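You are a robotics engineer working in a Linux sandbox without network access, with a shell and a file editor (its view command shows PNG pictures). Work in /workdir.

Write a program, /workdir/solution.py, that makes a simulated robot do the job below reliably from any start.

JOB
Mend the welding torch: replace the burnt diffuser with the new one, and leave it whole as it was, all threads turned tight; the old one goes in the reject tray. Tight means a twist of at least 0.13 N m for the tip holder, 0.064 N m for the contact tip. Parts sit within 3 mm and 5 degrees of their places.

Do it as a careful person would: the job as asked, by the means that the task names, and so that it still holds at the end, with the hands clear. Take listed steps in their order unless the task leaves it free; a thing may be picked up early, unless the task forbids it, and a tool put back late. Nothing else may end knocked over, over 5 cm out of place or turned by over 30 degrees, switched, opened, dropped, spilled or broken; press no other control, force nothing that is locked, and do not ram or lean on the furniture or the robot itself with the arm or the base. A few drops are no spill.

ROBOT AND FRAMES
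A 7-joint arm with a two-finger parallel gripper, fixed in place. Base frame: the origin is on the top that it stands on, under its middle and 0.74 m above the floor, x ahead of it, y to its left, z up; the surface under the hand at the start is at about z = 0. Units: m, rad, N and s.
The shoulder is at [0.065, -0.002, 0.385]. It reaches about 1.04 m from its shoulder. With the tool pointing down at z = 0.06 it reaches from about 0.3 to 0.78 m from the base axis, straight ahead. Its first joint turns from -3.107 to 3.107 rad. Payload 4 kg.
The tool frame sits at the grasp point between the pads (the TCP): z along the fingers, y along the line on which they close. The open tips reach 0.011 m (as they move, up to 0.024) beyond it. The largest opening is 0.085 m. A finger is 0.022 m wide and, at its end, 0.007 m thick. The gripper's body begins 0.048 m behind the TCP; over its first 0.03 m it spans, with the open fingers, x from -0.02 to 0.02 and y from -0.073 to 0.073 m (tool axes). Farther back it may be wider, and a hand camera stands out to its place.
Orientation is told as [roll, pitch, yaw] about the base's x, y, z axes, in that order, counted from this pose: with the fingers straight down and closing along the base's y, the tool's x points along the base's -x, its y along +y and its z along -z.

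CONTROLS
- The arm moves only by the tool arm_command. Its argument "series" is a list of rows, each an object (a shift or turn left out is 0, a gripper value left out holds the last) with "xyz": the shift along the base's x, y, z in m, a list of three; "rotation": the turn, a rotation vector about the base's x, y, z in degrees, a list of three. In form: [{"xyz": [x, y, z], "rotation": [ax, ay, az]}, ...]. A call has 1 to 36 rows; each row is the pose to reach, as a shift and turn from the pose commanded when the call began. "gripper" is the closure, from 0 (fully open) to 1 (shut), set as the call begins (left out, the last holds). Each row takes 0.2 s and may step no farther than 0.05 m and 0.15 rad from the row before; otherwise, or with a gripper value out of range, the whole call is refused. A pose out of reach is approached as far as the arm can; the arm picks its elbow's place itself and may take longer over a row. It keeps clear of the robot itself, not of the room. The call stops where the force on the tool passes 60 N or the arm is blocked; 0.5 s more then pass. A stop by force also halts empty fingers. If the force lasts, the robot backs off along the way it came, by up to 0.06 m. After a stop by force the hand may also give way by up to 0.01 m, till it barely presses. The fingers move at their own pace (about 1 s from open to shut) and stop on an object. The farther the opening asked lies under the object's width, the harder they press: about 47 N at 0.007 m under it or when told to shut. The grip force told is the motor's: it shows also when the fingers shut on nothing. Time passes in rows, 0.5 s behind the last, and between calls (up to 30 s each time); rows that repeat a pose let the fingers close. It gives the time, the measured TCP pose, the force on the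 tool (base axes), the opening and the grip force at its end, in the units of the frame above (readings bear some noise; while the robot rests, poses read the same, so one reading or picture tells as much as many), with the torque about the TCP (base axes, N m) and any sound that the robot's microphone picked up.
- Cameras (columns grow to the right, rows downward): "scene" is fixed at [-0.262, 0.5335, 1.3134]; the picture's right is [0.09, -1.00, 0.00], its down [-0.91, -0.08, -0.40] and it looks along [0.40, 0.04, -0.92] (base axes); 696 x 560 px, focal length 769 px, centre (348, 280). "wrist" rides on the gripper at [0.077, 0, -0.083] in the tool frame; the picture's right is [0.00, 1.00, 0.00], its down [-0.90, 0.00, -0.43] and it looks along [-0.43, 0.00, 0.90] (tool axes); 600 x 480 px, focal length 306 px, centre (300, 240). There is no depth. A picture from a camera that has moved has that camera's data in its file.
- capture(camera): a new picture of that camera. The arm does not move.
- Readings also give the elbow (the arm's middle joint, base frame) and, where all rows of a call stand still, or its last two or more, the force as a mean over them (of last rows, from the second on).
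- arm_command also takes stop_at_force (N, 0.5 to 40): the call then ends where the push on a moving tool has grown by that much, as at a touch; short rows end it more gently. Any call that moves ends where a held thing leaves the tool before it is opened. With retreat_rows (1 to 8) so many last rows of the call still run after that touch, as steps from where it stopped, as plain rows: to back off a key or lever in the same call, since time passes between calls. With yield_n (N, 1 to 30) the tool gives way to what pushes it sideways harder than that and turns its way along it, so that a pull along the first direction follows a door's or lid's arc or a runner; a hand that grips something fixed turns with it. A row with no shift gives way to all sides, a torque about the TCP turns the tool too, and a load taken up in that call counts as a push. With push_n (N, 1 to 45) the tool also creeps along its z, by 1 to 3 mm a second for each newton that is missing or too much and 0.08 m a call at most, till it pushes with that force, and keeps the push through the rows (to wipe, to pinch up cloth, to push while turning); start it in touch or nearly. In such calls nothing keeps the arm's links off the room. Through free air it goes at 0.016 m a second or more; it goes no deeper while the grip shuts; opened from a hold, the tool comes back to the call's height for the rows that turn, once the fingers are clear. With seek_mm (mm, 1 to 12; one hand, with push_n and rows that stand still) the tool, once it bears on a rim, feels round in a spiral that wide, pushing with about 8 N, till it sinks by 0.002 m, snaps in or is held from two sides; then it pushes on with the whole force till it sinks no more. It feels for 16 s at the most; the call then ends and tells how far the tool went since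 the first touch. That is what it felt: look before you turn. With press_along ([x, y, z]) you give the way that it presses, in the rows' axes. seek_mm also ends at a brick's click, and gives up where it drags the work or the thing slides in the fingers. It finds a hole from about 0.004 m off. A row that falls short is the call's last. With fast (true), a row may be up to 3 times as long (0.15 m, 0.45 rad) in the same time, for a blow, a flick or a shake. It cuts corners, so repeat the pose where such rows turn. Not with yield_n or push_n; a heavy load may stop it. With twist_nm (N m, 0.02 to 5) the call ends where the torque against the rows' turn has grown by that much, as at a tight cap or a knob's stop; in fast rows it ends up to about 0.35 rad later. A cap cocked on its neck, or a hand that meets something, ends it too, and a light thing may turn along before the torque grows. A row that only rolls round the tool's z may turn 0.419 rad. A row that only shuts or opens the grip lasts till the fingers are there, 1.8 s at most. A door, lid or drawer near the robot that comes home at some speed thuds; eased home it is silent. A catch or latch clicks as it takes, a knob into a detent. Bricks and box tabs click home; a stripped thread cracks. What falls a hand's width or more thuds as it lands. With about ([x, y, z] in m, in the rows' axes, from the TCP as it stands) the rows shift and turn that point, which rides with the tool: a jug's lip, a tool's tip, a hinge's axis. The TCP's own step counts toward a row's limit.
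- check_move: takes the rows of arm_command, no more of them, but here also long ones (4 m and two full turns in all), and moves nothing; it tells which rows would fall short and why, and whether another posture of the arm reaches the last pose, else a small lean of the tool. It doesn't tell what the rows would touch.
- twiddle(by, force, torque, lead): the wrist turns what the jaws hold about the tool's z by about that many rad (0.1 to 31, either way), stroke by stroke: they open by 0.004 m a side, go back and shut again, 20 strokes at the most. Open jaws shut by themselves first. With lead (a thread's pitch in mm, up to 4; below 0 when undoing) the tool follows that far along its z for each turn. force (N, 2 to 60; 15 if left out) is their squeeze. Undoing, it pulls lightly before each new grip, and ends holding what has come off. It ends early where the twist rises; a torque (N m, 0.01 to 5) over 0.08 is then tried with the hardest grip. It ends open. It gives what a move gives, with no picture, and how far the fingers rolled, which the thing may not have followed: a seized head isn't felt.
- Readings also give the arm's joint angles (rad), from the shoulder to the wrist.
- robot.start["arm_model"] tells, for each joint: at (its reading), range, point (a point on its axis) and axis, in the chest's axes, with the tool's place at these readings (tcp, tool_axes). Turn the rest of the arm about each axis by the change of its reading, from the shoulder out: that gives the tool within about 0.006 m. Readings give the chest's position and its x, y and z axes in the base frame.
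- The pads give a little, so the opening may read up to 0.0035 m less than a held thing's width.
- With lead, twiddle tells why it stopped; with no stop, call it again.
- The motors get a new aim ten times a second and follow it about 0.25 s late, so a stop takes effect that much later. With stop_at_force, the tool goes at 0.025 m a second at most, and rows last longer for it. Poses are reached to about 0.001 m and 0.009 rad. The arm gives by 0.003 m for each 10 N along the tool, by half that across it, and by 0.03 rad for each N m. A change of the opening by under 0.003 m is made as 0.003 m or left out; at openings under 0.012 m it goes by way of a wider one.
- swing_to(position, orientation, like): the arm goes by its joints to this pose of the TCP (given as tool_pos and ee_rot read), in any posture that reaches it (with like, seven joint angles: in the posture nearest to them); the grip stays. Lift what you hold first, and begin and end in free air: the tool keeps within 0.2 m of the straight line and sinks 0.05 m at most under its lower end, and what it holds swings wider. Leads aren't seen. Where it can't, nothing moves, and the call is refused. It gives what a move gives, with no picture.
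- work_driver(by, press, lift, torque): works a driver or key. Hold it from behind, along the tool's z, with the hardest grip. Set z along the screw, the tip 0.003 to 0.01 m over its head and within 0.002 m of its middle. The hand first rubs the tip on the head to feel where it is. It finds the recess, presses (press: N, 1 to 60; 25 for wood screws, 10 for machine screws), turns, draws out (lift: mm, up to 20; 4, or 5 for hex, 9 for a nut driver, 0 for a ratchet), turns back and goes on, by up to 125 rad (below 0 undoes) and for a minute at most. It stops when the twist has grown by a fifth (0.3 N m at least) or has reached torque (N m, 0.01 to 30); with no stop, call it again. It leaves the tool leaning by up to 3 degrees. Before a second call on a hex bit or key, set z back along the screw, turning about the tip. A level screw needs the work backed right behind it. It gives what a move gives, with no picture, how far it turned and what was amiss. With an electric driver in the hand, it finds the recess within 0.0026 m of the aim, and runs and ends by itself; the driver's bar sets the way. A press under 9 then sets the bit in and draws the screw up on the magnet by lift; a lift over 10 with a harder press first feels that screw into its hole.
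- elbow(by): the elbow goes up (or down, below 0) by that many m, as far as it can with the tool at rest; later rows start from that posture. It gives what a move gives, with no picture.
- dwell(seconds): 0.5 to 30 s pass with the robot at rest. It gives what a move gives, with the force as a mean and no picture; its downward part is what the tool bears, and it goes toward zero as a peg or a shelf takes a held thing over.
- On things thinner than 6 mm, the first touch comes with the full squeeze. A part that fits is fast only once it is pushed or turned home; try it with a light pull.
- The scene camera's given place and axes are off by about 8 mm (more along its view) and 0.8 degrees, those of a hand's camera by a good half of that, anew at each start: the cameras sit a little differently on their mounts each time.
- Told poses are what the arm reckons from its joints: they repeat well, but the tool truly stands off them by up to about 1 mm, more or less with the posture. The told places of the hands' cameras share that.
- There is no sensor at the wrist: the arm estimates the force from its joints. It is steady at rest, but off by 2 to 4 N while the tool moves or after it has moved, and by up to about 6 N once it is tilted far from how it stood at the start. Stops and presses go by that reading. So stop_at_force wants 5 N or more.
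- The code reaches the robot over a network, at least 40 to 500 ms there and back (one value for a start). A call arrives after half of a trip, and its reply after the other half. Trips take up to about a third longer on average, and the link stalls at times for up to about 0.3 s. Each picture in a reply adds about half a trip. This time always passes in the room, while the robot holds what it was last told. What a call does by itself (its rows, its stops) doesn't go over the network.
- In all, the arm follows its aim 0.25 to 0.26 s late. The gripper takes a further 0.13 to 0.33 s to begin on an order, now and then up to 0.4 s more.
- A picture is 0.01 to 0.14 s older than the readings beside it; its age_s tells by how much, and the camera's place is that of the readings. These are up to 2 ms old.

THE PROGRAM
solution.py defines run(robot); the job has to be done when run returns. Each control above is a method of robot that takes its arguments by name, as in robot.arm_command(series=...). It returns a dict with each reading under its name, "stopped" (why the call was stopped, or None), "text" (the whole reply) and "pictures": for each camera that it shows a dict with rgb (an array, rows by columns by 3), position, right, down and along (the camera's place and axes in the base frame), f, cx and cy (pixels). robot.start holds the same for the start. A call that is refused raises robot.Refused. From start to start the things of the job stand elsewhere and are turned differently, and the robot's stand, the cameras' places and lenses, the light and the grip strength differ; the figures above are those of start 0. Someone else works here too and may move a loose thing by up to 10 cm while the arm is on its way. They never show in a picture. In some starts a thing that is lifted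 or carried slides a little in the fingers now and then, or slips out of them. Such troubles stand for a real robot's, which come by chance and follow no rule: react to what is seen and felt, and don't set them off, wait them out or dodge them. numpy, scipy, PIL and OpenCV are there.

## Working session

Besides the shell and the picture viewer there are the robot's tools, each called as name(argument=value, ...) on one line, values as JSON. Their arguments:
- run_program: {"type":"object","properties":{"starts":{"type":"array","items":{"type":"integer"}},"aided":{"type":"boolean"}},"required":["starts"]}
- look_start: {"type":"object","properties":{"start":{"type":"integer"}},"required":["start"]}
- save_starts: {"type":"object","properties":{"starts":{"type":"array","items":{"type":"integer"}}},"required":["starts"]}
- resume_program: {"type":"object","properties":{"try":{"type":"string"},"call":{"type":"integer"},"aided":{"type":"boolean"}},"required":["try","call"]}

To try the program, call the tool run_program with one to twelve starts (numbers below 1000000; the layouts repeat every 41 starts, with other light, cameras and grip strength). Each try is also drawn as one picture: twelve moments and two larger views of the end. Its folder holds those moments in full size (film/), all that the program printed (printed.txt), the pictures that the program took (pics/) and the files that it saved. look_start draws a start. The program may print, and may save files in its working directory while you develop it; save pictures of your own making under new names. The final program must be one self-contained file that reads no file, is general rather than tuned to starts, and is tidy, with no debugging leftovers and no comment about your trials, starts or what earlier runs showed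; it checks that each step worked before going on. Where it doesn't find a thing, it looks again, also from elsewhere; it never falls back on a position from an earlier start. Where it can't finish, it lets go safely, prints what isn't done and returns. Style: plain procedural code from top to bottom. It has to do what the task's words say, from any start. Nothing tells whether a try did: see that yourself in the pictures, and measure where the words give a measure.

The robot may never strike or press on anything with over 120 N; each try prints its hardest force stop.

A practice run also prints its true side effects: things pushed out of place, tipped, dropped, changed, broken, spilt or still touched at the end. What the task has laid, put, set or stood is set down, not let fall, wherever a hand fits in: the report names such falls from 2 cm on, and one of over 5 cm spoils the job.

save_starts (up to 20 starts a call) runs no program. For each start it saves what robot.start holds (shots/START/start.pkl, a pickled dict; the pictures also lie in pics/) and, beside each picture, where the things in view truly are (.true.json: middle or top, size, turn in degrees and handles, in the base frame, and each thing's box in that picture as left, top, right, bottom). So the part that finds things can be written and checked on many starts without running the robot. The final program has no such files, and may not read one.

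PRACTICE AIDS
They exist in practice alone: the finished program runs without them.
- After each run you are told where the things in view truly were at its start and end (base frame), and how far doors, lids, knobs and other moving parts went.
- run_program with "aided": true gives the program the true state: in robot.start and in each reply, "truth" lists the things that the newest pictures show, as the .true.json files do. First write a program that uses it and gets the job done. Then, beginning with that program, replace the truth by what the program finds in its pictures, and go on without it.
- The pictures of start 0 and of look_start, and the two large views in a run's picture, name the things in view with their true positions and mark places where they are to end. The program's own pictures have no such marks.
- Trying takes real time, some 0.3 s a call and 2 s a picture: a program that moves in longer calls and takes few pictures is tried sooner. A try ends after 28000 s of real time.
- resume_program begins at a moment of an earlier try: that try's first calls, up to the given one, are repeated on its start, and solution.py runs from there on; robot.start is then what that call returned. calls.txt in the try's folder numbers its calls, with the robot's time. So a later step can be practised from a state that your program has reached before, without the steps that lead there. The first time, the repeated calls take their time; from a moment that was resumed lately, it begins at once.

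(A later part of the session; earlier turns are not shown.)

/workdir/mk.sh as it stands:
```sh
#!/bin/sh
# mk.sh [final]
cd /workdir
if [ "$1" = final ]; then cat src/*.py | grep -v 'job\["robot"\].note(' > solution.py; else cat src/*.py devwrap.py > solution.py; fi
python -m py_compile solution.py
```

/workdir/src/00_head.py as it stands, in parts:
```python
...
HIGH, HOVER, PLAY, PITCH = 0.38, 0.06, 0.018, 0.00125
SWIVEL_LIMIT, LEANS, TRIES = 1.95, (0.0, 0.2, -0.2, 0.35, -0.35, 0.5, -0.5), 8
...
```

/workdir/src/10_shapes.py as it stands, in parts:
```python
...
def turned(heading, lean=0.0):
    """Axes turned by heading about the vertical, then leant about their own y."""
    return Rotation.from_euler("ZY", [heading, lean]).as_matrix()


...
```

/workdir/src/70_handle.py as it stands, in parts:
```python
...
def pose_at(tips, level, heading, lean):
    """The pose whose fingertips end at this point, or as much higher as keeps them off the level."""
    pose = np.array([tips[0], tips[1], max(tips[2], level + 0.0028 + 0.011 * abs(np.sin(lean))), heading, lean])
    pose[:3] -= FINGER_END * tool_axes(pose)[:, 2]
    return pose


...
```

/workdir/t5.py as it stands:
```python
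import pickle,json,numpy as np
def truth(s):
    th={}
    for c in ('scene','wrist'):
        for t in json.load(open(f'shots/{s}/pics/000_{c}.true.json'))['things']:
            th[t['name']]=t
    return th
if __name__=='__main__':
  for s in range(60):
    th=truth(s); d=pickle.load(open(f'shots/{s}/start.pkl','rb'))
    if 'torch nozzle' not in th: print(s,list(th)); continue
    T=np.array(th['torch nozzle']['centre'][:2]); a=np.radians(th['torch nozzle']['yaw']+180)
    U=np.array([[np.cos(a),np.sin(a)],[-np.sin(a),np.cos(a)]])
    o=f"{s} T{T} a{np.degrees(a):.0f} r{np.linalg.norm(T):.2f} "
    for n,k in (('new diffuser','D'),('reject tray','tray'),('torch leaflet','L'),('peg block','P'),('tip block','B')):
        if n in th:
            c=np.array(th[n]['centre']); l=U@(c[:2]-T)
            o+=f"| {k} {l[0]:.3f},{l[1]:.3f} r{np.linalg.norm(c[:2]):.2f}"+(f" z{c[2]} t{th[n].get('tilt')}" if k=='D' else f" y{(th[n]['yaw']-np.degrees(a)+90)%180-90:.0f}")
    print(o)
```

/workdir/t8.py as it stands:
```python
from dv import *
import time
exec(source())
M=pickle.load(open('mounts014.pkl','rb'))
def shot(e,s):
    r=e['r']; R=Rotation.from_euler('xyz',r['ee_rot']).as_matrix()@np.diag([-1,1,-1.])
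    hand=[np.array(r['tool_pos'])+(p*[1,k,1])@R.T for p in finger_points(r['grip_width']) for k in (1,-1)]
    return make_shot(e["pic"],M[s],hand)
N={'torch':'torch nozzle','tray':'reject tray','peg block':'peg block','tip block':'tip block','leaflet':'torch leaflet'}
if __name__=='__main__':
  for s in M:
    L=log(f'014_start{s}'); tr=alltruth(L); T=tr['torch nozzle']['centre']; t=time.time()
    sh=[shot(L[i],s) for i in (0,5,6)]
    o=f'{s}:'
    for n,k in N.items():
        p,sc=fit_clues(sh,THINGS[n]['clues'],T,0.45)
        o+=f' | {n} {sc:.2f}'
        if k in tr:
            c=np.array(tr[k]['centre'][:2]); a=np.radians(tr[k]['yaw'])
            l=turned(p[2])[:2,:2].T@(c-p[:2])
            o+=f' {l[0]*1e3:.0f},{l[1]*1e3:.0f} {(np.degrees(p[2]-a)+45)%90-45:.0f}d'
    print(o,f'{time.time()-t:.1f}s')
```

```bash
cd /workdir && cat src/60_find.py src/70_handle.py
```

```text
# ---------------------------------------------------------------- finding things and parts

def find_torch():
    """Finds the torch roughly: in the scene picture, or else with the hand drawn in and turned about."""
    shots = [make_shot(job["robot"].start["pictures"]["scene"])]
    for swivel in (1.5, 0.0, -1.5, None):
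        place, score = max((fit_clues([shot], THINGS["torch"]["clues"], (0, 0), 0.9) for shot in shots), key=lambda fit: fit[1])
        if score > (0.78 if swivel is not None else 0.6):
            job["things"]["torch"] = place
            return
        if swivel is not None:
            travel(upright(SHOULDER + 0.29 * turned(azimuth(job["pose"]))[:, 0], HIGH + 0.05, swivel), HIGH)
            shots = [make_shot(job["robot"].capture(camera="scene")["pictures"]["scene"]), look()]
    raise Unfinished("the torch was not found")


def calibrate():
    """Sights the nozzle's mouth from many sides, which gives the camera's true mount and the torch's axis."""
    nozzle = PARTS["nozzle"]
    mouth = np.array([*job["things"]["torch"][:2], nozzle["seat"] + nozzle["height"]])
    shots, sightings = [], []
    for z, swivel, shift in CALIBRATION_VIEWS:
        travel(upright(mouth[:2] + shift, z, swivel), min(z, job["pose"][2]))
        shots.append(look())
        centre = measure(shots[-1], mouth, "nozzle", 0.025 if sightings else 0.06)
        if centre is not None:
            mouth = mouth if sightings else centre
            sightings.append((shots[-1], project(shots[-1], centre)))
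        elif not sightings:
            raise Setback("the nozzle was not seen on the torch")

    def misses(guess):
        pixels = [project(remounted(shot, guess[:6]), [*guess[6:], mouth[2]]) - seen for shot, seen in sightings]
        return np.concatenate(pixels + [60 * guess[:3], 40 * guess[3:6]])

    fit = least_squares(misses, np.r_[np.zeros(6), mouth[:2]], x_scale=0.001, loss="soft_l1")
    if len(sightings) < 6 or np.abs(fit.fun[:-6]).max() > 1.5:
        raise Setback("the sightings of the nozzle don't agree")
    job["mount"] = fit.x[:6]
    shots = [remounted(shot, job["mount"]) for shot in shots if shot["origin"][2] > 0.33]
    heading = fit_clues([dict(shot) for shot in shots], THINGS["torch"]["clues"], fit.x[6:], 0.01)[0][2]
    job["things"]["torch"] = np.array([*fit.x[6:], heading])
    job["survey"] = [{**shot, "blockers": shot["blockers"] + torch_blockers()} for shot in shots]


def find_walls():
    """Takes the bench's edges behind the leaflet for walls."""
    torch = job["things"]["torch"]
    grid = level_grid([torch[0], torch[1], 0], 0.7, 0.01)
    bench = agreement(job["survey"], [("bench", 1.0, circle(0.01, 0, 4))], grid.reshape(-1, 3)).reshape(grid.shape[:2])
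    bench = cv2.morphologyEx(np.uint8(bench > 0.6), cv2.MORPH_OPEN, np.ones((3, 3), np.uint8))
    hull = cv2.approxPolyDP(cv2.convexHull(np.float32(grid[bench > 0][:, :2])), 0.01, True)[:, 0]
    back = job["things"]["leaflet"][2] if "leaflet" in job["things"] else torch[2] - np.pi / 2
    edges = [(*end, np.arctan2(start[0] - end[0], end[1] - start[1])) for start, end in zip(hull, np.roll(hull, -1, 0))]
    job["walls"] = [solid(edge, (0, 1), (-2, 2), (0, 2)) for edge in edges if abs(wrap(edge[2] - back)) < 0.7]


def update_things(shots):
    """Looks for the loose things whose places are in view or unknown, and gives the names of those seen."""
    found = []
    for name in ("tray", "peg block", "tip block", "leaflet"):
        clues, place = THINGS[name]["clues"], job["things"].get(name)
        if place is None or agreement(shots, [("seen", 1.0, clues[1][2])], place[None])[0] > 0.85:
            place, score = fit_clues(shots, clues, *((job["things"]["torch"], 0.45) if place is None else (place, 0.13)))
            if score > 0.62:
                job["things"][name] = place
                found.append(name)
    return found


def standing(foot, heading=0.0):
    """How a part lies: the middle of its foot, and axes whose z runs from there to its top."""
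    return {"foot": np.array(foot, float), "axes": turned(heading)}


def measure(shot, guess, name, reach):
    """The centre of the part's top face on the guess's level, or None where it isn't seen."""
    face = PARTS[name]["face"]
    centre, score = spot_face(shot, np.array(guess, float), face, reach)
    centre, radii, share = fit_face(shot, centre, face)
    sized = all(abs(radius / edge[0] - 1) < 0.2 for radius, edge in zip(radii, face["edges"]))
    return centre if score > 0.5 and share > 0.6 and sized else None


def likely_spots(shots, name, centre):
    """Spots about the centre that show a lone patch of the part's colour, the likeliest first."""
    part = PARTS[name]
    clues = [(part["colour"], 1.0, circle(0.35 * part["width"], 0.014, 8)),
             (part["colour"], -1.5, circle(0.6 * part["height"] + 0.014, 0.01)), ("bench", 0.3, circle(0.07, 0))]
    spots = level_grid([centre[0], centre[1], 0], 0.4, 0.004).reshape(-1, 3)
    spots = spots[agreement(shots, clues[:1], spots) > 0.3]
    taken = [shape for shape in obstacles(name) if shape[0][2] > 0.012]
    spots = spots[distance(spots + [0, 0, 0.015], taken) > 0.002]
    scores, found = agreement(shots, clues, spots) if len(spots) else [], []
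    for index in np.argsort(scores)[::-1]:
        if scores[index] > 0.3 and all(np.linalg.norm(spots[index] - spot) > 0.03 for spot in found):
            found.append(spots[index])
    return found[:3]


def holes_ahead(shots, place, level):
    """Whether a lying diffuser's gas holes, which sit nearer its top, are toward the place's heading."""
    angles = np.linspace(-1.0, 1.0, 41)
    darkness = []
    for along in (0.002, -0.002):
        band = np.stack([0 * angles + along, 0.01 * np.sin(angles), level + 0.01 + 0.01 * np.cos(angles)], -1)
        tones = [sample(shot["rgb"][..., 1], project(shot, band @ turned(place[2]).T + [*place[:2], 0])) for shot in shots]
        darkness.append(sum(np.abs(np.diff(tone)).sum() for tone in tones))
    return darkness[0] > darkness[1]


def examine(name, spot):
    """Looks closely at a spot, and gives how the part stands or lies there, or None."""
    part = PARTS[name]
    shots = look_round(spot, 0.125)
    update_things(shots)
    sightings = [(shot, measure(shot, [spot[0], spot[1], part["height"] + 0.004], name, 0.03))
                 for shot in shots if "face" in part]
    sightings = [(shot, centre) for shot, centre in sightings if centre is not None]
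    if len(sightings) >= 2:
        top, miss = crossing(sightings)
        job["robot"].note("standing?", name, top, miss, len(sightings))
        if miss < 0.002 and -0.003 < top[2] - part["height"] < 0.018:
            return standing([top[0], top[1], max(top[2] - part["height"], 0)])
    fits = [(*fit_clues(shots, lying_clues(name, level), spot, 0.04, 0.004), level) for level in (0.0, 0.005, 0.01)]
    place, score, level = max(fits, key=lambda fit: fit[1])
    job["robot"].note("lying?", name, place, score, level)
    if score < (0.68 if "face" in part else 0.55):
        return None
    if name == "new diffuser":
        place[:2] -= (part["waist"] - part["height"] / 2) * turned(place[2])[:2, 0]
        place[2] += 0 if holes_ahead(shots, place, level) else np.pi
        place[:2] += (part["waist"] - part["height"] / 2) * turned(place[2])[:2, 0]
    axes = turned(place[2], np.pi / 2)
    return {"foot": [place[0], place[1], level + part["width"] / 2] - part["waist"] * axes[:, 2], "axes": axes}


def find(name):
    """Finds a loose part: where it was last seen, else near there, else from lookouts all round."""
    last, lie = job["last seen"].get(name), job["parts"].get(name)
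    centre = job["things"]["torch"] if last is None else last
    spots = likely_spots(job["survey"], name, centre) if last is None else [] if lie is None else [last]
    job["parts"][name] = None
    for shift in ([0, 0], [0.14, 0.14], [-0.14, 0.14], [-0.14, -0.14], [0.14, -0.14], [0, 0], None):
        for spot in spots:
            lie = job["parts"][name] = examine(name, spot)
            if lie is not None:
                job["last seen"][name] = lie["foot"] + lie["axes"][:, 2] * PARTS[name]["waist"]
                return lie
        if shift is not None:
            shots = look_round(centre[:2] + shift, 0.3)
            update_things(shots)
            spots = likely_spots(shots, name, centre[:2] + shift)
            job["robot"].note("spots", np.array(spots))
    raise Unfinished(f"the {name} was not found")

# ---------------------------------------------------------------- picking up and setting down

def pose_at(tips, level, heading, lean):
    """The pose whose fingertips end at this point, or as much higher as keeps them off the level."""
    pose = np.array([tips[0], tips[1], max(tips[2], level + 0.0028 + 0.011 * abs(np.sin(lean))), heading, lean])
    pose[:3] -= FINGER_END * tool_axes(pose)[:, 2]
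    return pose


def near_outward(point, heading):
    """The same heading, counted so that it lies within half a turn of outward at this point."""
    return azimuth(point) + wrap(heading - azimuth(point))


def headings(point, base, count):
    """So many headings evenly round from the base, those that turn the camera outward first."""
    ways = [near_outward(point, base + 2 * np.pi * step / count) for step in range(count)]
    return sorted(ways, key=lambda way: abs(way - azimuth(point)))


def grips(name, lie):
    """Ways to grip a part, the best first: the pose, the width gripped and the lean in which to set it down again."""
    part, foot, axis = PARTS[name], lie["foot"], lie["axes"][:, 2]
    if axis[2] > 0.5:
        ways = headings(foot, job["flats"], 6) if name == "tip holder" else headings(foot, azimuth(foot), 24)
        return [(pose_at(foot + axis * part["grip"], foot[2], way, lean), part["width"], lean) for lean in LEANS for way in ways]
    level, ahead = foot[2] - part["width"] / 2, np.arctan2(axis[1], axis[0])
    tips, ways = foot + axis * part["waist"] - [0, 0, 0.006], headings(foot, ahead, 2)
    found = []
    if "face" in part:
        for lean in (0.9, 0.8, 1.0):
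            for way in ways:
                first, then = (np.pi / 2 - lean, -lean) if np.cos(way - ahead) > 0 else (-lean, np.pi / 2 - lean)
                found.append((pose_at(tips, level, way, first), part["width"], then))
    for floor in (level, foot[2] - 0.004):
        found += [(pose_at(tips, floor, way, lean), part["width"], lean) for lean in LEANS for way in ways]
    if part["height"] < 0.06:
        tips = tips + axis * (part["height"] / 2 - part["waist"])
        found += [(pose_at(tips, level, way, lean), part["height"], lean)
                  for lean in LEANS for way in headings(foot, ahead + np.pi / 2, 2)]
    return found


def room_at(pose, points, solids):
    """The clearance on the way to a pose, down and then along the fingers; below zero where the arm can't take it."""
    hover = backed(pose, HOVER)
    if abs(pose[3] - azimuth(pose)) > SWIVEL_LIMIT or not in_reach(pose) or not in_reach(hover):
        return -1.0
    way = [backed(pose, by) for by in (0.008, 0.018, 0.03, 0.045)] + [raised(hover, by) for by in (0, 0.02, 0.04, 0.08, 0.13)]
    room = clearance([pose], points, solids)
    return room if room < 0 else min(room, clearance(way, points, solids))


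def plan_grip(name, lie):
    """The best grip with room for the fingers, opened wide or, failing that, barely; and their opening."""
    solids = obstacles(name)
    for play, enough in ((PLAY, 0.004), (0.01, 0.002), (0.006, 0.0)):
        for pose, width, lean in grips(name, lie):
            if room_at(pose, hand_points(width + play), solids) >= enough:
                return pose, width, lean, width + play
    raise Unfinished(f"there is no room for the hand round the {name}")


def close_on(name, lie, width):
    """Shuts the fingers on a part, and tells whether it is between them."""
    job["held"] = None
    set_fingers(width - 0.007)
    if abs(job["width"] - width) < 0.0035:
        take_over(name, lie)
    return job["held"] is not None


def take_over(name, lie):
    """Notes that the part, lying so, now rides with the fingers."""
    job["parts"][name] = None
    job["held"] = {"name": name, "width": job["width"], "foot": job["axes"].T @ (lie["foot"] - job["pose"][:3]),
                   "axes": job["axes"].T @ lie["axes"]}


def let_go():
    """Opens the fingers round the held part, and notes where it is left."""
    held, job["held"] = job["held"], None
    lie = {"foot": job["pose"][:3] + job["axes"] @ held["foot"], "axes": job["axes"] @ held["axes"]}
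    job["parts"][held["name"]] = lie
    job["last seen"][held["name"]] = lie["foot"] + lie["axes"][:, 2] * PARTS[held["name"]]["waist"]
    if held["name"] == "tip holder":
        job["flats"] = job["pose"][3] + (np.pi / 6 if job["width"] > 0.0183 else 0)
    set_fingers(job["width"] + PLAY)


def lift(name):
    """Finds a loose part and lifts it; gives the lean in which to set it down, or None if it is held plumb."""
    lie = find(name)
    pose, width, lean, opening = plan_grip(name, lie)
    job["robot"].note("grip", pose, width, lean, opening)
    stands = lie["axes"][2, 2] > 0.5
    set_fingers(opening)
    travel(backed(pose, HOVER))
    if stands:
        top = measure(look(), lie["foot"] + [0, 0, PARTS[name]["height"]], name, 0.006)
        if top is None:
            raise Setback(f"the {name} is no longer where it was")
        pose[:2] += top[:2] - lie["foot"][:2]
        lie["foot"][:2] = top[:2]
    move([backed(pose, 0.04)])
    if lower(pose, 0.003):
        raise Setback(f"the fingers met something beside the {name}")
    if not close_on(name, lie, width):
        raise Setback(f"the fingers missed the {name}")
    move([raised(pose, 0.003), raised(backed(pose, HOVER), 0.003)], 0.012)
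    return None if stands and lean == 0 else lean


def pick_up(name):
    """Gets a part plumb into the fingers, by way of setting it down better where it lies awkwardly."""
    for _ in range(4):
        lean = lift(name)
        if lean is None:
            return
        park(lean)
    raise Setback(f"the {name} would not stand")


def rest_pose(spot, lean, swivel=0.0):
    """The pose in which the held part rests on this spot."""
    pose = pose_at(spot, -1.0, azimuth(spot) + swivel, lean)
    pose[2] = spot[2] - (held_points() @ tool_axes(pose)[2]).min()
    return pose


def set_down(pose):
    """Lowers the held part at this pose till it rests, lets go and draws back."""
    travel(raised(pose, HOVER))
    move([raised(pose, 0.02)], 0.01)
    if not lower(raised(pose, -0.016)):
        raise Setback(f"the {job['held']['name']} found nothing to rest on")
    let_go()
    move([backed(pose, HOVER)], 0.012)


def park(lean=0.0):
    """Sets the held part down on a bare spot of the bench, near the torch and with room all round."""
    torch, points, solids = job["things"]["torch"], hand_points(job["width"] + PLAY), obstacles()
    spots = level_grid([torch[0], torch[1], 0], 0.3, 0.02).reshape(-1, 3)
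    spots = spots[agreement(job["survey"], [("bench", 1.0, np.vstack([circle(0.03, 0), circle(0.08, 0)]))], spots) > 0.7]
    spots = spots[np.abs(np.linalg.norm(spots[:, :2] - SHOULDER[:2], axis=1) - 0.45) < 0.13]
    spots = spots[distance(spots + [0, 0, 0.01], solids) > 0.06]
    others = [lie["foot"][:2] for lie in job["parts"].values() if lie is not None] + [torch[:2]]
    apart = np.min([np.linalg.norm(spots[:, :2] - other, axis=1) for other in others], 0)
    spots = spots[np.argsort(np.linalg.norm(spots[:, :2] - job["pose"][:2], axis=1) + 5 * np.maximum(0.13 - apart, 0))]
    for enough in (0.035, 0.015):
        for pose in (rest_pose(spot, lean) for spot in spots):
            if room_at(pose, points, solids) >= enough:
                return set_down(pose)
    raise Unfinished(f"there is no free spot for the {job['held']['name']}")


def find_tray():
    """Looks for the tray afresh, from over its last place and then from round about."""
    centre = job["things"].pop("tray", job["things"]["torch"])
    for shift in ([0, 0], [0.14, 0.14], [-0.14, 0.14], [-0.14, -0.14], [0.14, -0.14]):
        if "tray" in update_things(look_round(centre[:2] + shift, 0.24)):
            return
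    raise Unfinished("the reject tray was not found")


def discard():
    """Sets the held part down in the near half of the tray."""
    points = hand_points(job["width"] + PLAY)
    for _ in range(4):
        find_tray()
        tray = job["things"]["tray"]
        spot = [tray[0], tray[1], 0.004] - turned(azimuth(tray))[:, 0] * 0.02
        poses = (rest_pose(spot, -lean, swivel) for lean in np.arange(0, 0.8, 0.1) for swivel in (0.0, 0.5, -0.5, 1.5, -1.5))
        pose = next((pose for pose in poses if room_at(pose, points, obstacles()) > 0.003), None)
        if pose is None:
            raise Unfinished("the reject tray is out of reach")
        travel(raised(pose, HOVER))
        shot, rim = look(), THINGS["tray"]["clues"][1][2]
        seen, orange = (agreement([shot], [(colour, 1.0, rim)], tray[None])[0] for colour in ("seen", "metal"))
        job["robot"].note("tray", seen, orange)
        if orange > 0.7 * seen:
            return set_down(pose)
    raise Setback("the reject tray is not where it was seen")
```

```bash
cd /workdir && cat src/80_torch.py src/90_run.py dv.py t14.py
```

```text
# ---------------------------------------------------------------- work on the torch

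def seated(name):
    """How a part stands when it is home on the torch."""
    return standing([*job["things"]["torch"][:2], PARTS[name]["seat"]])


def seat_pose(name, heading=None):
    """The pose in which the fingers close on a part that is home on the torch."""
    foot = seated(name)["foot"]
    return pose_at(foot + [0, 0, PARTS[name]["grip"]], 0.0, azimuth(foot) if heading is None else heading, 0.0)


def clear_rise(name):
    """How far a part has to rise from its seat to be well clear of the torch."""
    return 0.105 if name == "nozzle" else 0.045


def grip_on_torch(name, heading=None):
    """Comes down round a part on the torch and shuts the fingers; tells whether the part is there."""
    pose = seat_pose(name, heading)
    set_fingers(PARTS[name]["width"] + PLAY)
    travel(raised(pose, 0.07))
    move([raised(pose, 0.05)])
    if lower(pose, 0.004):
        raise Setback(f"the fingers met something on the way down to the {name}")
    return close_on(name, seated(name), PARTS[name]["width"])


def grip_flats():
    """Grips the tip holder on the torch across two flats of its hexagon; tells whether it is there."""
    name, heading = "tip holder", headings(job["things"]["torch"], job["flats"], 6)[0]
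    if not grip_on_torch(name, heading):
        return False
    for turn in (0.35, -0.35):
        if job["width"] > 0.018:
            let_go()
            move([seat_pose(name, heading + turn)])
            close_on(name, seated(name), PARTS[name]["width"])
    return True


def twiddle(z, **options):
    """One call of twiddle; unless the part came off, the open hand is then set on the torch's axis at the level z."""
    job["held"] = None
    stopped = note(job["robot"].twiddle(**options))
    if "come off" not in stopped:
        move([np.array([*job["things"]["torch"][:2], z, job["pose"][3], 0.0])])
    return stopped


def unscrew_holder():
    name, seat = "tip holder", seat_pose("tip holder")[2]
    for turns in range(1, 12):
        if "come off" in twiddle(seat + PITCH * min(turns, 6), by=-2 * np.pi, force=30, lead=-1000 * PITCH):
            return take_over(name, standing(seated(name)["foot"] + [0, 0, job["pose"][2] - seat]))
    raise Setback("the tip holder did not come off its thread")


def take_off(name):
    """Takes a part off the torch, or else from wherever it has fallen, and puts it away."""
    if grip_flats() if name == "tip holder" else grip_on_torch(name):
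        if name == "tip holder":
            unscrew_holder()
        move([raised(seat_pose(name, job["pose"][3]), clear_rise(name))], 0.008)
    else:
        job["parts"][name] = None
        back_off()
        lift(name) if name == "burnt diffuser" else pick_up(name)
    discard() if name == "burnt diffuser" else park()


def rise_on_torch(name):
    """How far above its seat the part's top face is seen on the torch's axis, or None."""
    top = seated(name)["foot"] + [0, 0, PARTS[name]["height"]]
    travel(upright(top, top[2] + 0.045))
    shot = look()
    centre = measure(shot, top + [0, 0, 0.004], name, 0.01)
    if centre is None:
        return None
    way = centre - shot["origin"]
    nearest = shot["origin"] + way * ((top - shot["origin"])[:2] @ way[:2]) / (way[:2] @ way[:2])
    job["robot"].note("rise", nearest - top)
    return nearest[2] - top[2] if np.linalg.norm(nearest[:2] - top[:2]) < 0.002 else None


def offset_in_hand(name):
    """How far the held part's top face seems off its proper place in the fingers, or None."""
    part = PARTS[name]
    top = job["pose"][:3] + job["axes"][:, 2] * (FINGER_END + part["grip"] - part["height"])
    centre = measure(look(), top, name, 0.008)
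    return None if centre is None else centre - top


def slip_over(name):
    """Fetches a part and lowers it over the torch till it rests; gives how far above its seat that is."""
    pick_up(name)
    pose = seat_pose(name)
    travel(raised(pose, clear_rise(name)))
    offset = offset_in_hand(name)
    job["robot"].note("offset", offset)
    if offset is None or np.linalg.norm(offset) > 0.0013:
        raise Setback(f"the {name} sat askew in the fingers")
    pose[:2] -= offset[:2]
    move([raised(pose, clear_rise(name) - 0.012)], 0.006)
    if not lower(raised(pose, -0.008), 0.003):
        raise Setback(f"the {name} found no seat")
    job["robot"].note("touch", job["pose"][2] - pose[2])
    return job["pose"][2] - pose[2]


def leave_seated(name, tolerance):
    """Rises from the part and checks that it sits home."""
    job["parts"][name] = seated(name)
    move([raised(seat_pose(name, job["pose"][3]), 0.06)], 0.012)
    rise = rise_on_torch(name)
    if rise is None or abs(rise) > tolerance:
        raise Setback(f"the {name} is not on its seat")


def fit_diffuser():
    if slip_over("new diffuser") > 0.004:
        raise Setback("the new diffuser did not go over the stud")
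    let_go()
    leave_seated("new diffuser", 0.002)


def fit_holder():
    name, seat = "tip holder", seat_pose("tip holder")[2]
    slip_over(name)
    for turns in range(1, 12):
        if "torque" in twiddle(seat + PITCH * max(6 - turns, 0), by=2 * np.pi, force=30, lead=1000 * PITCH, torque=0.3):
            return leave_seated(name, 0.002)
    raise Setback("the tip holder did not come tight")


def tighten_tip():
    pose = upright(job["things"]["torch"], 0.179)
    set_fingers(0.03)
    move([raised(pose, 0.03), pose], 0.012)
    for _ in range(4):
        if "torque" in twiddle(pose[2], by=np.pi, force=30, lead=1.0, torque=0.12):
            break
    else:
        raise Setback("the contact tip did not come tight")
    set_fingers(0.0)
    command([{"rotation": [0, 0, -2.0 * step]} for step in range(1, 16)])
    job["robot"].note("nip", job["reply"]["ft_torque"])
    set_fingers(0.03)
    move([raised(job["pose"], 0.04)], 0.012)


def fit_nozzle():
    if slip_over("nozzle") > 0.012:
        raise Setback("the nozzle did not go over the tip holder")
    rest, free, pushed = job["pose"][2], job["reply"]["force"][2], 0.0
    while pushed < 0.02 and job["reply"]["force"][2] - free < 40 and "snap" not in job["reply"]["text"]:
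        command([{"xyz": [0, 0, -0.001]}, {"xyz": [0, 0, -0.002]}, {"xyz": [0, 0, -0.002]}])
        pushed += 0.002
    snapped, back = "snap" in job["reply"]["text"], pushed - (rest - job["pose"][2])
    command([{"xyz": [0, 0, back * step / 4]} for step in range(1, 5)])
    let_go()
    leave_seated("nozzle", 0.002 if snapped else 0.0007)

# ---------------------------------------------------------------- the job

def back_off():
    """Takes the hand straight up, out from between things; empty fingers open first."""
    if not job["held"]:
        set_fingers(max(job["width"], 0.045))
    glide([raised(job["pose"], 0.07 if job["pose"][2] < 0.25 else 0.0)], 0.015)


def persist(step, *arguments):
    """Runs a step, again after each setback."""
    for _ in range(TRIES):
        try:
            if job["held"]:
                park()
            return step(*arguments)
        except Setback as setback:
            print(f"Trying again: {setback}.")
            back_off()
    raise Unfinished("a step kept going wrong")


def survey():
    find_torch()
    calibrate()
    update_things(job["survey"])
    find_walls()
    job["robot"].note("things", job["things"], [(w[0][:2] - 0.5 * w[1][:2, 0], w[1][:2, 0]) for w in job["walls"]])
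    job["flats"] = job["things"]["torch"][2] + np.pi / 2
    job["parts"] = {name: seated(name) for name in ("burnt diffuser", "tip holder", "nozzle")}
    find("new diffuser")


def run(robot):
    job.clear()
    job.update({"robot": robot, "mount": np.zeros(6), "held": None, "things": {}, "parts": {}, "last seen": {}, "walls": []})
    note(robot.start)
    persist(survey)
    persist(take_off, "nozzle")
    persist(take_off, "tip holder")
    persist(take_off, "burnt diffuser")
    persist(fit_diffuser)
    persist(fit_holder)
    persist(tighten_tip)
    persist(fit_nozzle)
    move([raised(job["pose"], 0.1)])
    print("Done.")
import pickle,glob,numpy as np,cv2
def log(name): return pickle.load(open(f'runs/{name}/log.pkl','rb'))
def proj(p,X):
    d=np.asarray(X,float)-p['position']; z=d@p['along']
    return np.stack([p['cx']+p['f']*(d@p['right'])/z,p['cy']+p['f']*(d@p['down'])/z],-1)
def crop(p,X,h=40,sc=3,label='',im=None):
    u,v=proj(p,X); im=p['rgb'] if im is None else im
    c=cv2.getRectSubPix(np.ascontiguousarray(im),(2*h,2*h),(float(round(u))-.5,float(round(v))-.5))
    c=cv2.resize(c,None,fx=sc,fy=sc,interpolation=cv2.INTER_CUBIC)
    cv2.putText(c,label,(2,12),0,0.4,(255,255,0),1); return c
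def tile(ims,cols,out='v/a.png'):
    ims=list(ims); h=max(i.shape[0] for i in ims); w=max(i.shape[1] for i in ims)
    ims=[cv2.copyMakeBorder(i if i.ndim==3 else np.dstack([i]*3),0,h-i.shape[0],0,w-i.shape[1],0) for i in ims]
    while len(ims)%cols: ims.append(np.zeros_like(ims[0]))
    cv2.imwrite(out,np.vstack([np.hstack(ims[i:i+cols]) for i in range(0,len(ims),cols)])[:,:,::-1])
def thing(e,n):
    for x in e['truth']:
        if x['name']==n: return x
def alltruth(L):
    d={}
    for e in L:
        for x in e['truth']: d[x['name']]=x
    return d
def source(pat='src/[0-4]*.py'): return ''.join(open(f).read() for f in sorted(glob.glob(pat)))
def pics(name):
    P=pickle.load(open(f'runs/{name}/pics.pkl','rb')); fs=sorted(glob.glob(f'runs/{name}/pics/*.png'),key=lambda f:int(f.split('/')[-1].split('_')[0]))
    fs=[f for f in fs if not f.split('/')[-1].startswith('000')]
    for e,f in zip(P,fs): e['file']=f
    return P
def load(e):
    e['pic']['rgb']=cv2.imread(e['file'])[:,:,::-1].copy(); return e['pic']
def dshot(e,G):
    links=[l*[1,s,1] for l in G['finger_points'](e['width']) for s in (1,-1)]
    return G['make_shot'](load(e),e['mount'],[e['pose'][:3]+l@e['axes'].T for l in links])
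from dv import *
exec(source('src/*.py'))
import t8
for s,OFF in ((12,0),(12,0.005),(34,0)):
    L=log(f'014_start{s}'); tr=alltruth(L); T=tr['torch nozzle']['centre']
    job.clear(); job.update({"robot":None,"held":None,"things":{},"parts":{},"last seen":{},"walls":[],"flats":0})
    sh=[t8.shot(L[i],s) for i in (0,5,6)]
    job['things']['torch']=np.array([T[0],T[1],np.radians(tr['torch nozzle']['yaw']+180)])
    update_things(sh); t=job['things']['torch']
    D=np.array(tr['new diffuser']['centre']); foot=D-[0,0,0.009]; S=obstacles(); out=[]
    for lean in np.arange(-0.5,0.51,0.1):
        for way in headings(foot,t[2],48):
            p=pose_at(foot+[0,0,0.0045]+OFF*np.sign(lean)*turned(way)[:,0],foot[2],way,lean); P=hand_points(0.034)
            r=room_at(p,P,S); out.append((r,lean,way,p))
    out.sort(key=lambda x:-x[0])
    for r,lean,way,p in out[:4]:
        W=np.array([backed(p,b)[:3]+P@tool_axes(p).T for b in (0,0.012,0.03,0.06)])
        d=[distance(W,[x]) for x in S]; k=np.argmin([x.min() for x in d]); i=np.unravel_index(d[k].argmin(),d[k].shape)
        print(s,f'room {r:.4f} lean {lean:.1f} head {np.degrees(wrap(way-t[2])):.0f} solid {k} rise {i[0]} pt {P[i[1]].round(3)}')
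```

View /workdir/start0/pics/000_scene.png

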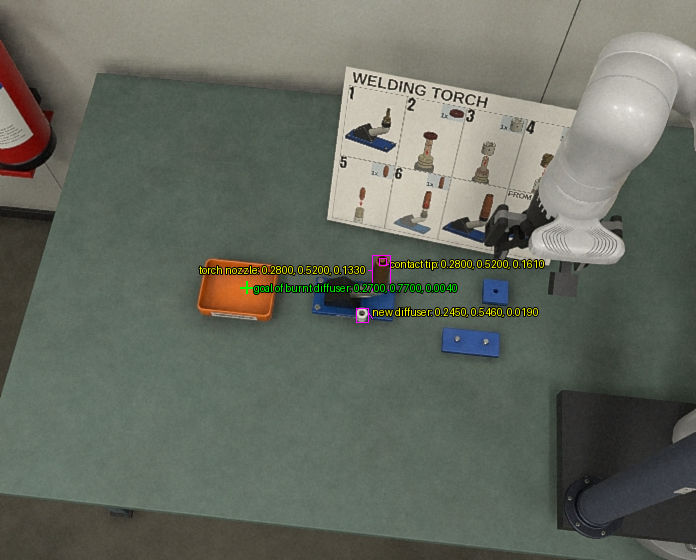

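```bash
cd /workdir && python t5.py 2>&1 | cut -c1-200 | head -50; ls runs | tail -20
```

```text
0 T[0.28 0.52] a90 r0.59 | D 0.026,0.035 r0.60 z0.019 t0
1 T[0.37 0.17] a360 r0.41 | D 0.075,0.084 r0.51 z0.009 t0| tray 0.250,0.010 r0.65 y0| L -0.020,-0.266 r0.36 y-15| P -0.170,0.060 r0.30 y0| B -0.210,-0.040 r0.21 y0
2 T[0.52 0.07] a360 r0.52 | D -0.046,0.092 r0.50 z0.009 t0| L 0.089,-0.209 r0.62 y-14
3 T[0.47 0.07] a360 r0.48 | D -0.068,0.078 r0.43 z0.009 t0| L 0.102,-0.252 r0.60 y4
4 T[0.52 0.22] a360 r0.56 | D 0.105,-0.116 r0.63 z0.009 t0| L -0.079,-0.278 r0.44 y11
5 T[0.52 0.12] a360 r0.53 | D 0.122,-0.076 r0.64 z0.009 t0| tray 0.250,0.010 r0.78 y0| L 0.009,-0.248 r0.54 y8| B -0.210,-0.040 r0.32 y0
6 T[0.37 0.12] a360 r0.39 | D 0.061,0.214 r0.55 z0.009 t0| P -0.170,0.060 r0.27 y0
7 T[0.52 0.17] a360 r0.55 | D -0.081,-0.020 r0.46 z0.009 t0
8 T[0.52 0.12] a360 r0.53 | D 0.099,0.168 r0.68 z0.009 t0| P -0.170,0.060 r0.39 y0| B -0.210,-0.040 r0.32 y0
9 T[0.47 0.12] a360 r0.49 | D 0.029,-0.089 r0.50 z0.009 t0| L -0.031,-0.225 r0.45 y-3
10 T[0.28 0.42] a90 r0.50 | D -0.151,-0.063 r0.44 z0.009 t0
11 T[0.37 0.12] a360 r0.39 | D -0.128,0.161 r0.37 z0.009 t0| tray 0.250,0.010 r0.63 y0
12 T[0.52 0.12] a360 r0.53 | D 0.011,-0.026 r0.54 z0.019 t0
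13 T[0.52 0.17] a360 r0.55 | D -0.043,0.065 r0.53 z0.009 t0| P -0.170,0.060 r0.42 y0| B -0.210,-0.040 r0.34 y0
14 T[0.47 0.22] a360 r0.52 | D -0.128,0.111 r0.48 z0.009 t0| P -0.170,0.060 r0.41 y0
15 T[0.42 0.17] a360 r0.45 | D -0.046,0.064 r0.44 z0.009 t0
16 T[0.52 0.12] a360 r0.53 | D -0.088,0.028 r0.46 z0.009 t0
17 T[0.47 0.22] a360 r0.52 | D -0.130,0.006 r0.41 z0.009 t0
18 T[0.47 0.22] a360 r0.52 | D 0.088,-0.075 r0.58 z0.009 t0| L 0.057,-0.285 r0.53 y-13
19 T[0.42 0.07] a360 r0.43 | D 0.004,-0.093 r0.42 z0.009 t0| tray 0.250,0.010 r0.67 y0| L 0.123,-0.314 r0.60 y4
20 T[0.37 0.27] a360 r0.46 | D -0.055,0.124 r0.50 z0.009 t0| L 0.050,-0.214 r0.42 y-4
21 T[0.47 0.17] a360 r0.50 | D 0.046,-0.055 r0.53 z0.01 t90| L 0.101,-0.210 r0.57 y0| P -0.170,0.060 r0.38 y0| B -0.210,-0.040 r0.29 y0
22 T[0.42 0.22] a360 r0.47 | D 0.014,0.159 r0.58 z0.009 t0| P -0.170,0.060 r0.38 y0| B -0.210,-0.040 r0.28 y0
23 T[0.42 0.12] a360 r0.44 | D -0.100,0.130 r0.41 z0.009 t0| tray 0.250,0.010 r0.68 y0| L 0.117,-0.207 r0.54 y-4
24 T[0.28 0.52] a90 r0.59 | D -0.146,-0.009 r0.47 z0.009 t0| L 0.019,-0.273 r0.77 y-17| P -0.170,0.060 r0.41 y0| B -0.210,-0.040 r0.45 y0
25 T[0.18 0.52] a90 r0.55 | D 0.111,0.169 r0.63 z0.009 t0| P -0.170,0.060 r0.37 y0
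26 T[0.52 0.22] a360 r0.56 | D -0.092,-0.069 r0.45 z0.009 t0| tray 0.250,0.010 r0.80 y0| L 0.083,-0.260 r0.60 y-4| P -0.170,0.060 r0.45 y0| B -0.210,-0.040 r0.36 y0
27 T[0.52 0.22] a360 r0.56 | D -0.264,0.125 r0.43 z0.009 t0| L 0.050,-0.274 r0.57 y8
28 T[0.47 0.22] a360 r0.52 | D 0.084,-0.088 r0.57 z0.009 t0| L 0.081,-0.263 r0.55 y4
29 T[0.42 0.22] a360 r0.47 | D 0.060,0.098 r0.58 z0.009 t0| tray 0.250,0.010 r0.71 y0| L 0.084,-0.282 r0.51 y12
30 T[0.42 0.17] a360 r0.45 | D 0.008,0.094 r0.50 z0.009 t0
31 T[0.52 0.22] a360 r0.56 | D -0.214,-0.099 r0.33 z0.009 t0| L 0.119,-0.269 r0.64 y7| P -0.170,0.060 r0.45 y0| B -0.210,-0.040 r0.36 y0
32 T[0.52 0.12] a360 r0.53 | D 0.148,0.163 r0.73 z0.009 t0| L -0.088,-0.225 r0.44 y-3| P -0.170,0.060 r0.39 y0
33 T[0.42 0.12] a360 r0.44 | D -0.139,0.253 r0.47 z0.009 t0| L 0.025,-0.242 r0.46 y15
34 T[ 0.417 -0.247] a315 r0.48 | D 0.018,0.032 r0.51 z0.019 t0
35 T[0.42 0.22] a360 r0.47 | D -0.184,0.146 r0.44 z0.009 t0| L 0.074,-0.238 r0.49 y1
36 T[0.52 0.22] a360 r0.56 | D -0.201,0.141 r0.48 z0.009 t0| L 0.120,-0.274 r0.64 y-12
37 T[0.52 0.07] a360 r0.52 | D -0.222,0.124 r0.36 z0.009 t0| P -0.170,0.060 r0.37 y0
38 T[0.47 0.07] a360 r0.48 | D -0.133,-0.101 r0.34 z0.009 t0| tray 0.250,0.010 r0.72 y0| L 0.091,-0.309 r0.61 y2
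39 T[0.52 0.22] a360 r0.56 | D -0.209,0.115 r0.46 z0.019 t0| P -0.162,0.104 r0.48 y-8
40 T[0.52 0.22] a360 r0.56 | D -0.056,0.178 r0.61 z0.009 t0| P -0.170,0.060 r0.45 y0| B -0.210,-0.040 r0.36 y0
41 T[0.28 0.52] a90 r0.59 | D 0.026,0.035 r0.60 z0.019 t0
42 T[0.37 0.17] a360 r0.41 | D 0.075,0.084 r0.51 z0.009 t0| P -0.170,0.060 r0.30 y0
43 T[0.52 0.07] a360 r0.52 | D -0.046,0.092 r0.50 z0.009 t0
44 T[0.47 0.07] a360 r0.48 | D -0.068,0.078 r0.43 z0.009 t0| L 0.102,-0.252 r0.60 y4| B -0.210,-0.040 r0.26 y0
45 T[0.52 0.22] a360 r0.56 | D 0.105,-0.116 r0.63 z0.009 t0| L -0.079,-0.278 r0.44 y11| P -0.170,0.060 r0.45 y0| B -0.210,-0.040 r0.36 y0
46 T[0.52 0.12] a360 r0.53 | D 0.122,-0.076 r0.64 z0.009 t0| L 0.009,-0.248 r0.54 y8| P -0.170,0.060 r0.39 y0| B -0.210,-0.040 r0.32 y0
47 T[0.37 0.12] a360 r0.39 | D 0.061,0.214 r0.55 z0.009 t0| tray 0.250,0.010 r0.63 y0| L 0.128,-0.248 r0.51 y4| P -0.170,0.060 r0.27 y0
48 T[0.52 0.17] a360 r0.55 | D -0.081,-0.020 r0.46 z0.009 t0| P -0.170,0.060 r0.42 y0| B -0.210,-0.040 r0.34 y0
49 T[0.52 0.12] a360 r0.53 | D 0.099,0.168 r0.68 z0.009 t0| P -0.170,0.060 r0.39 y0
012_start8
013_start8
014_start0
014_start10
014_start12
014_start21
014_start25
014_start27
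014_start32
014_start34
014_start38
014_start39
014_start4
014_start62
015_start1
015_start12
015_start25
015_start8
016_start25
016_start8
```

```bash
cd /workdir && python - <<'E'
import re
p='src/70_handle.py'; s=open(p).read()
s=s.replace('''        return [(pose_at(foot + axis * part["grip"], foot[2], way, lean), part["width"], lean) for lean in LEANS for way in ways]
''','''        return [(pose_at(foot + axis * part["grip"] + aside * lean * turned(way)[:, 0], foot[2], way, lean), part["width"], lean)
                for aside in (0.0, 0.012) for lean in LEANS for way in ways]
''')
s=s.replace("((PLAY, 0.004), (0.01, 0.002), (0.006, 0.0))","((PLAY, 0.0035), (0.012, 0.0025), (0.008, 0.0015), (0.006, 0.0))")
open(p,'w').write(s)
E
./mk.sh
```

```text
(no output)
```

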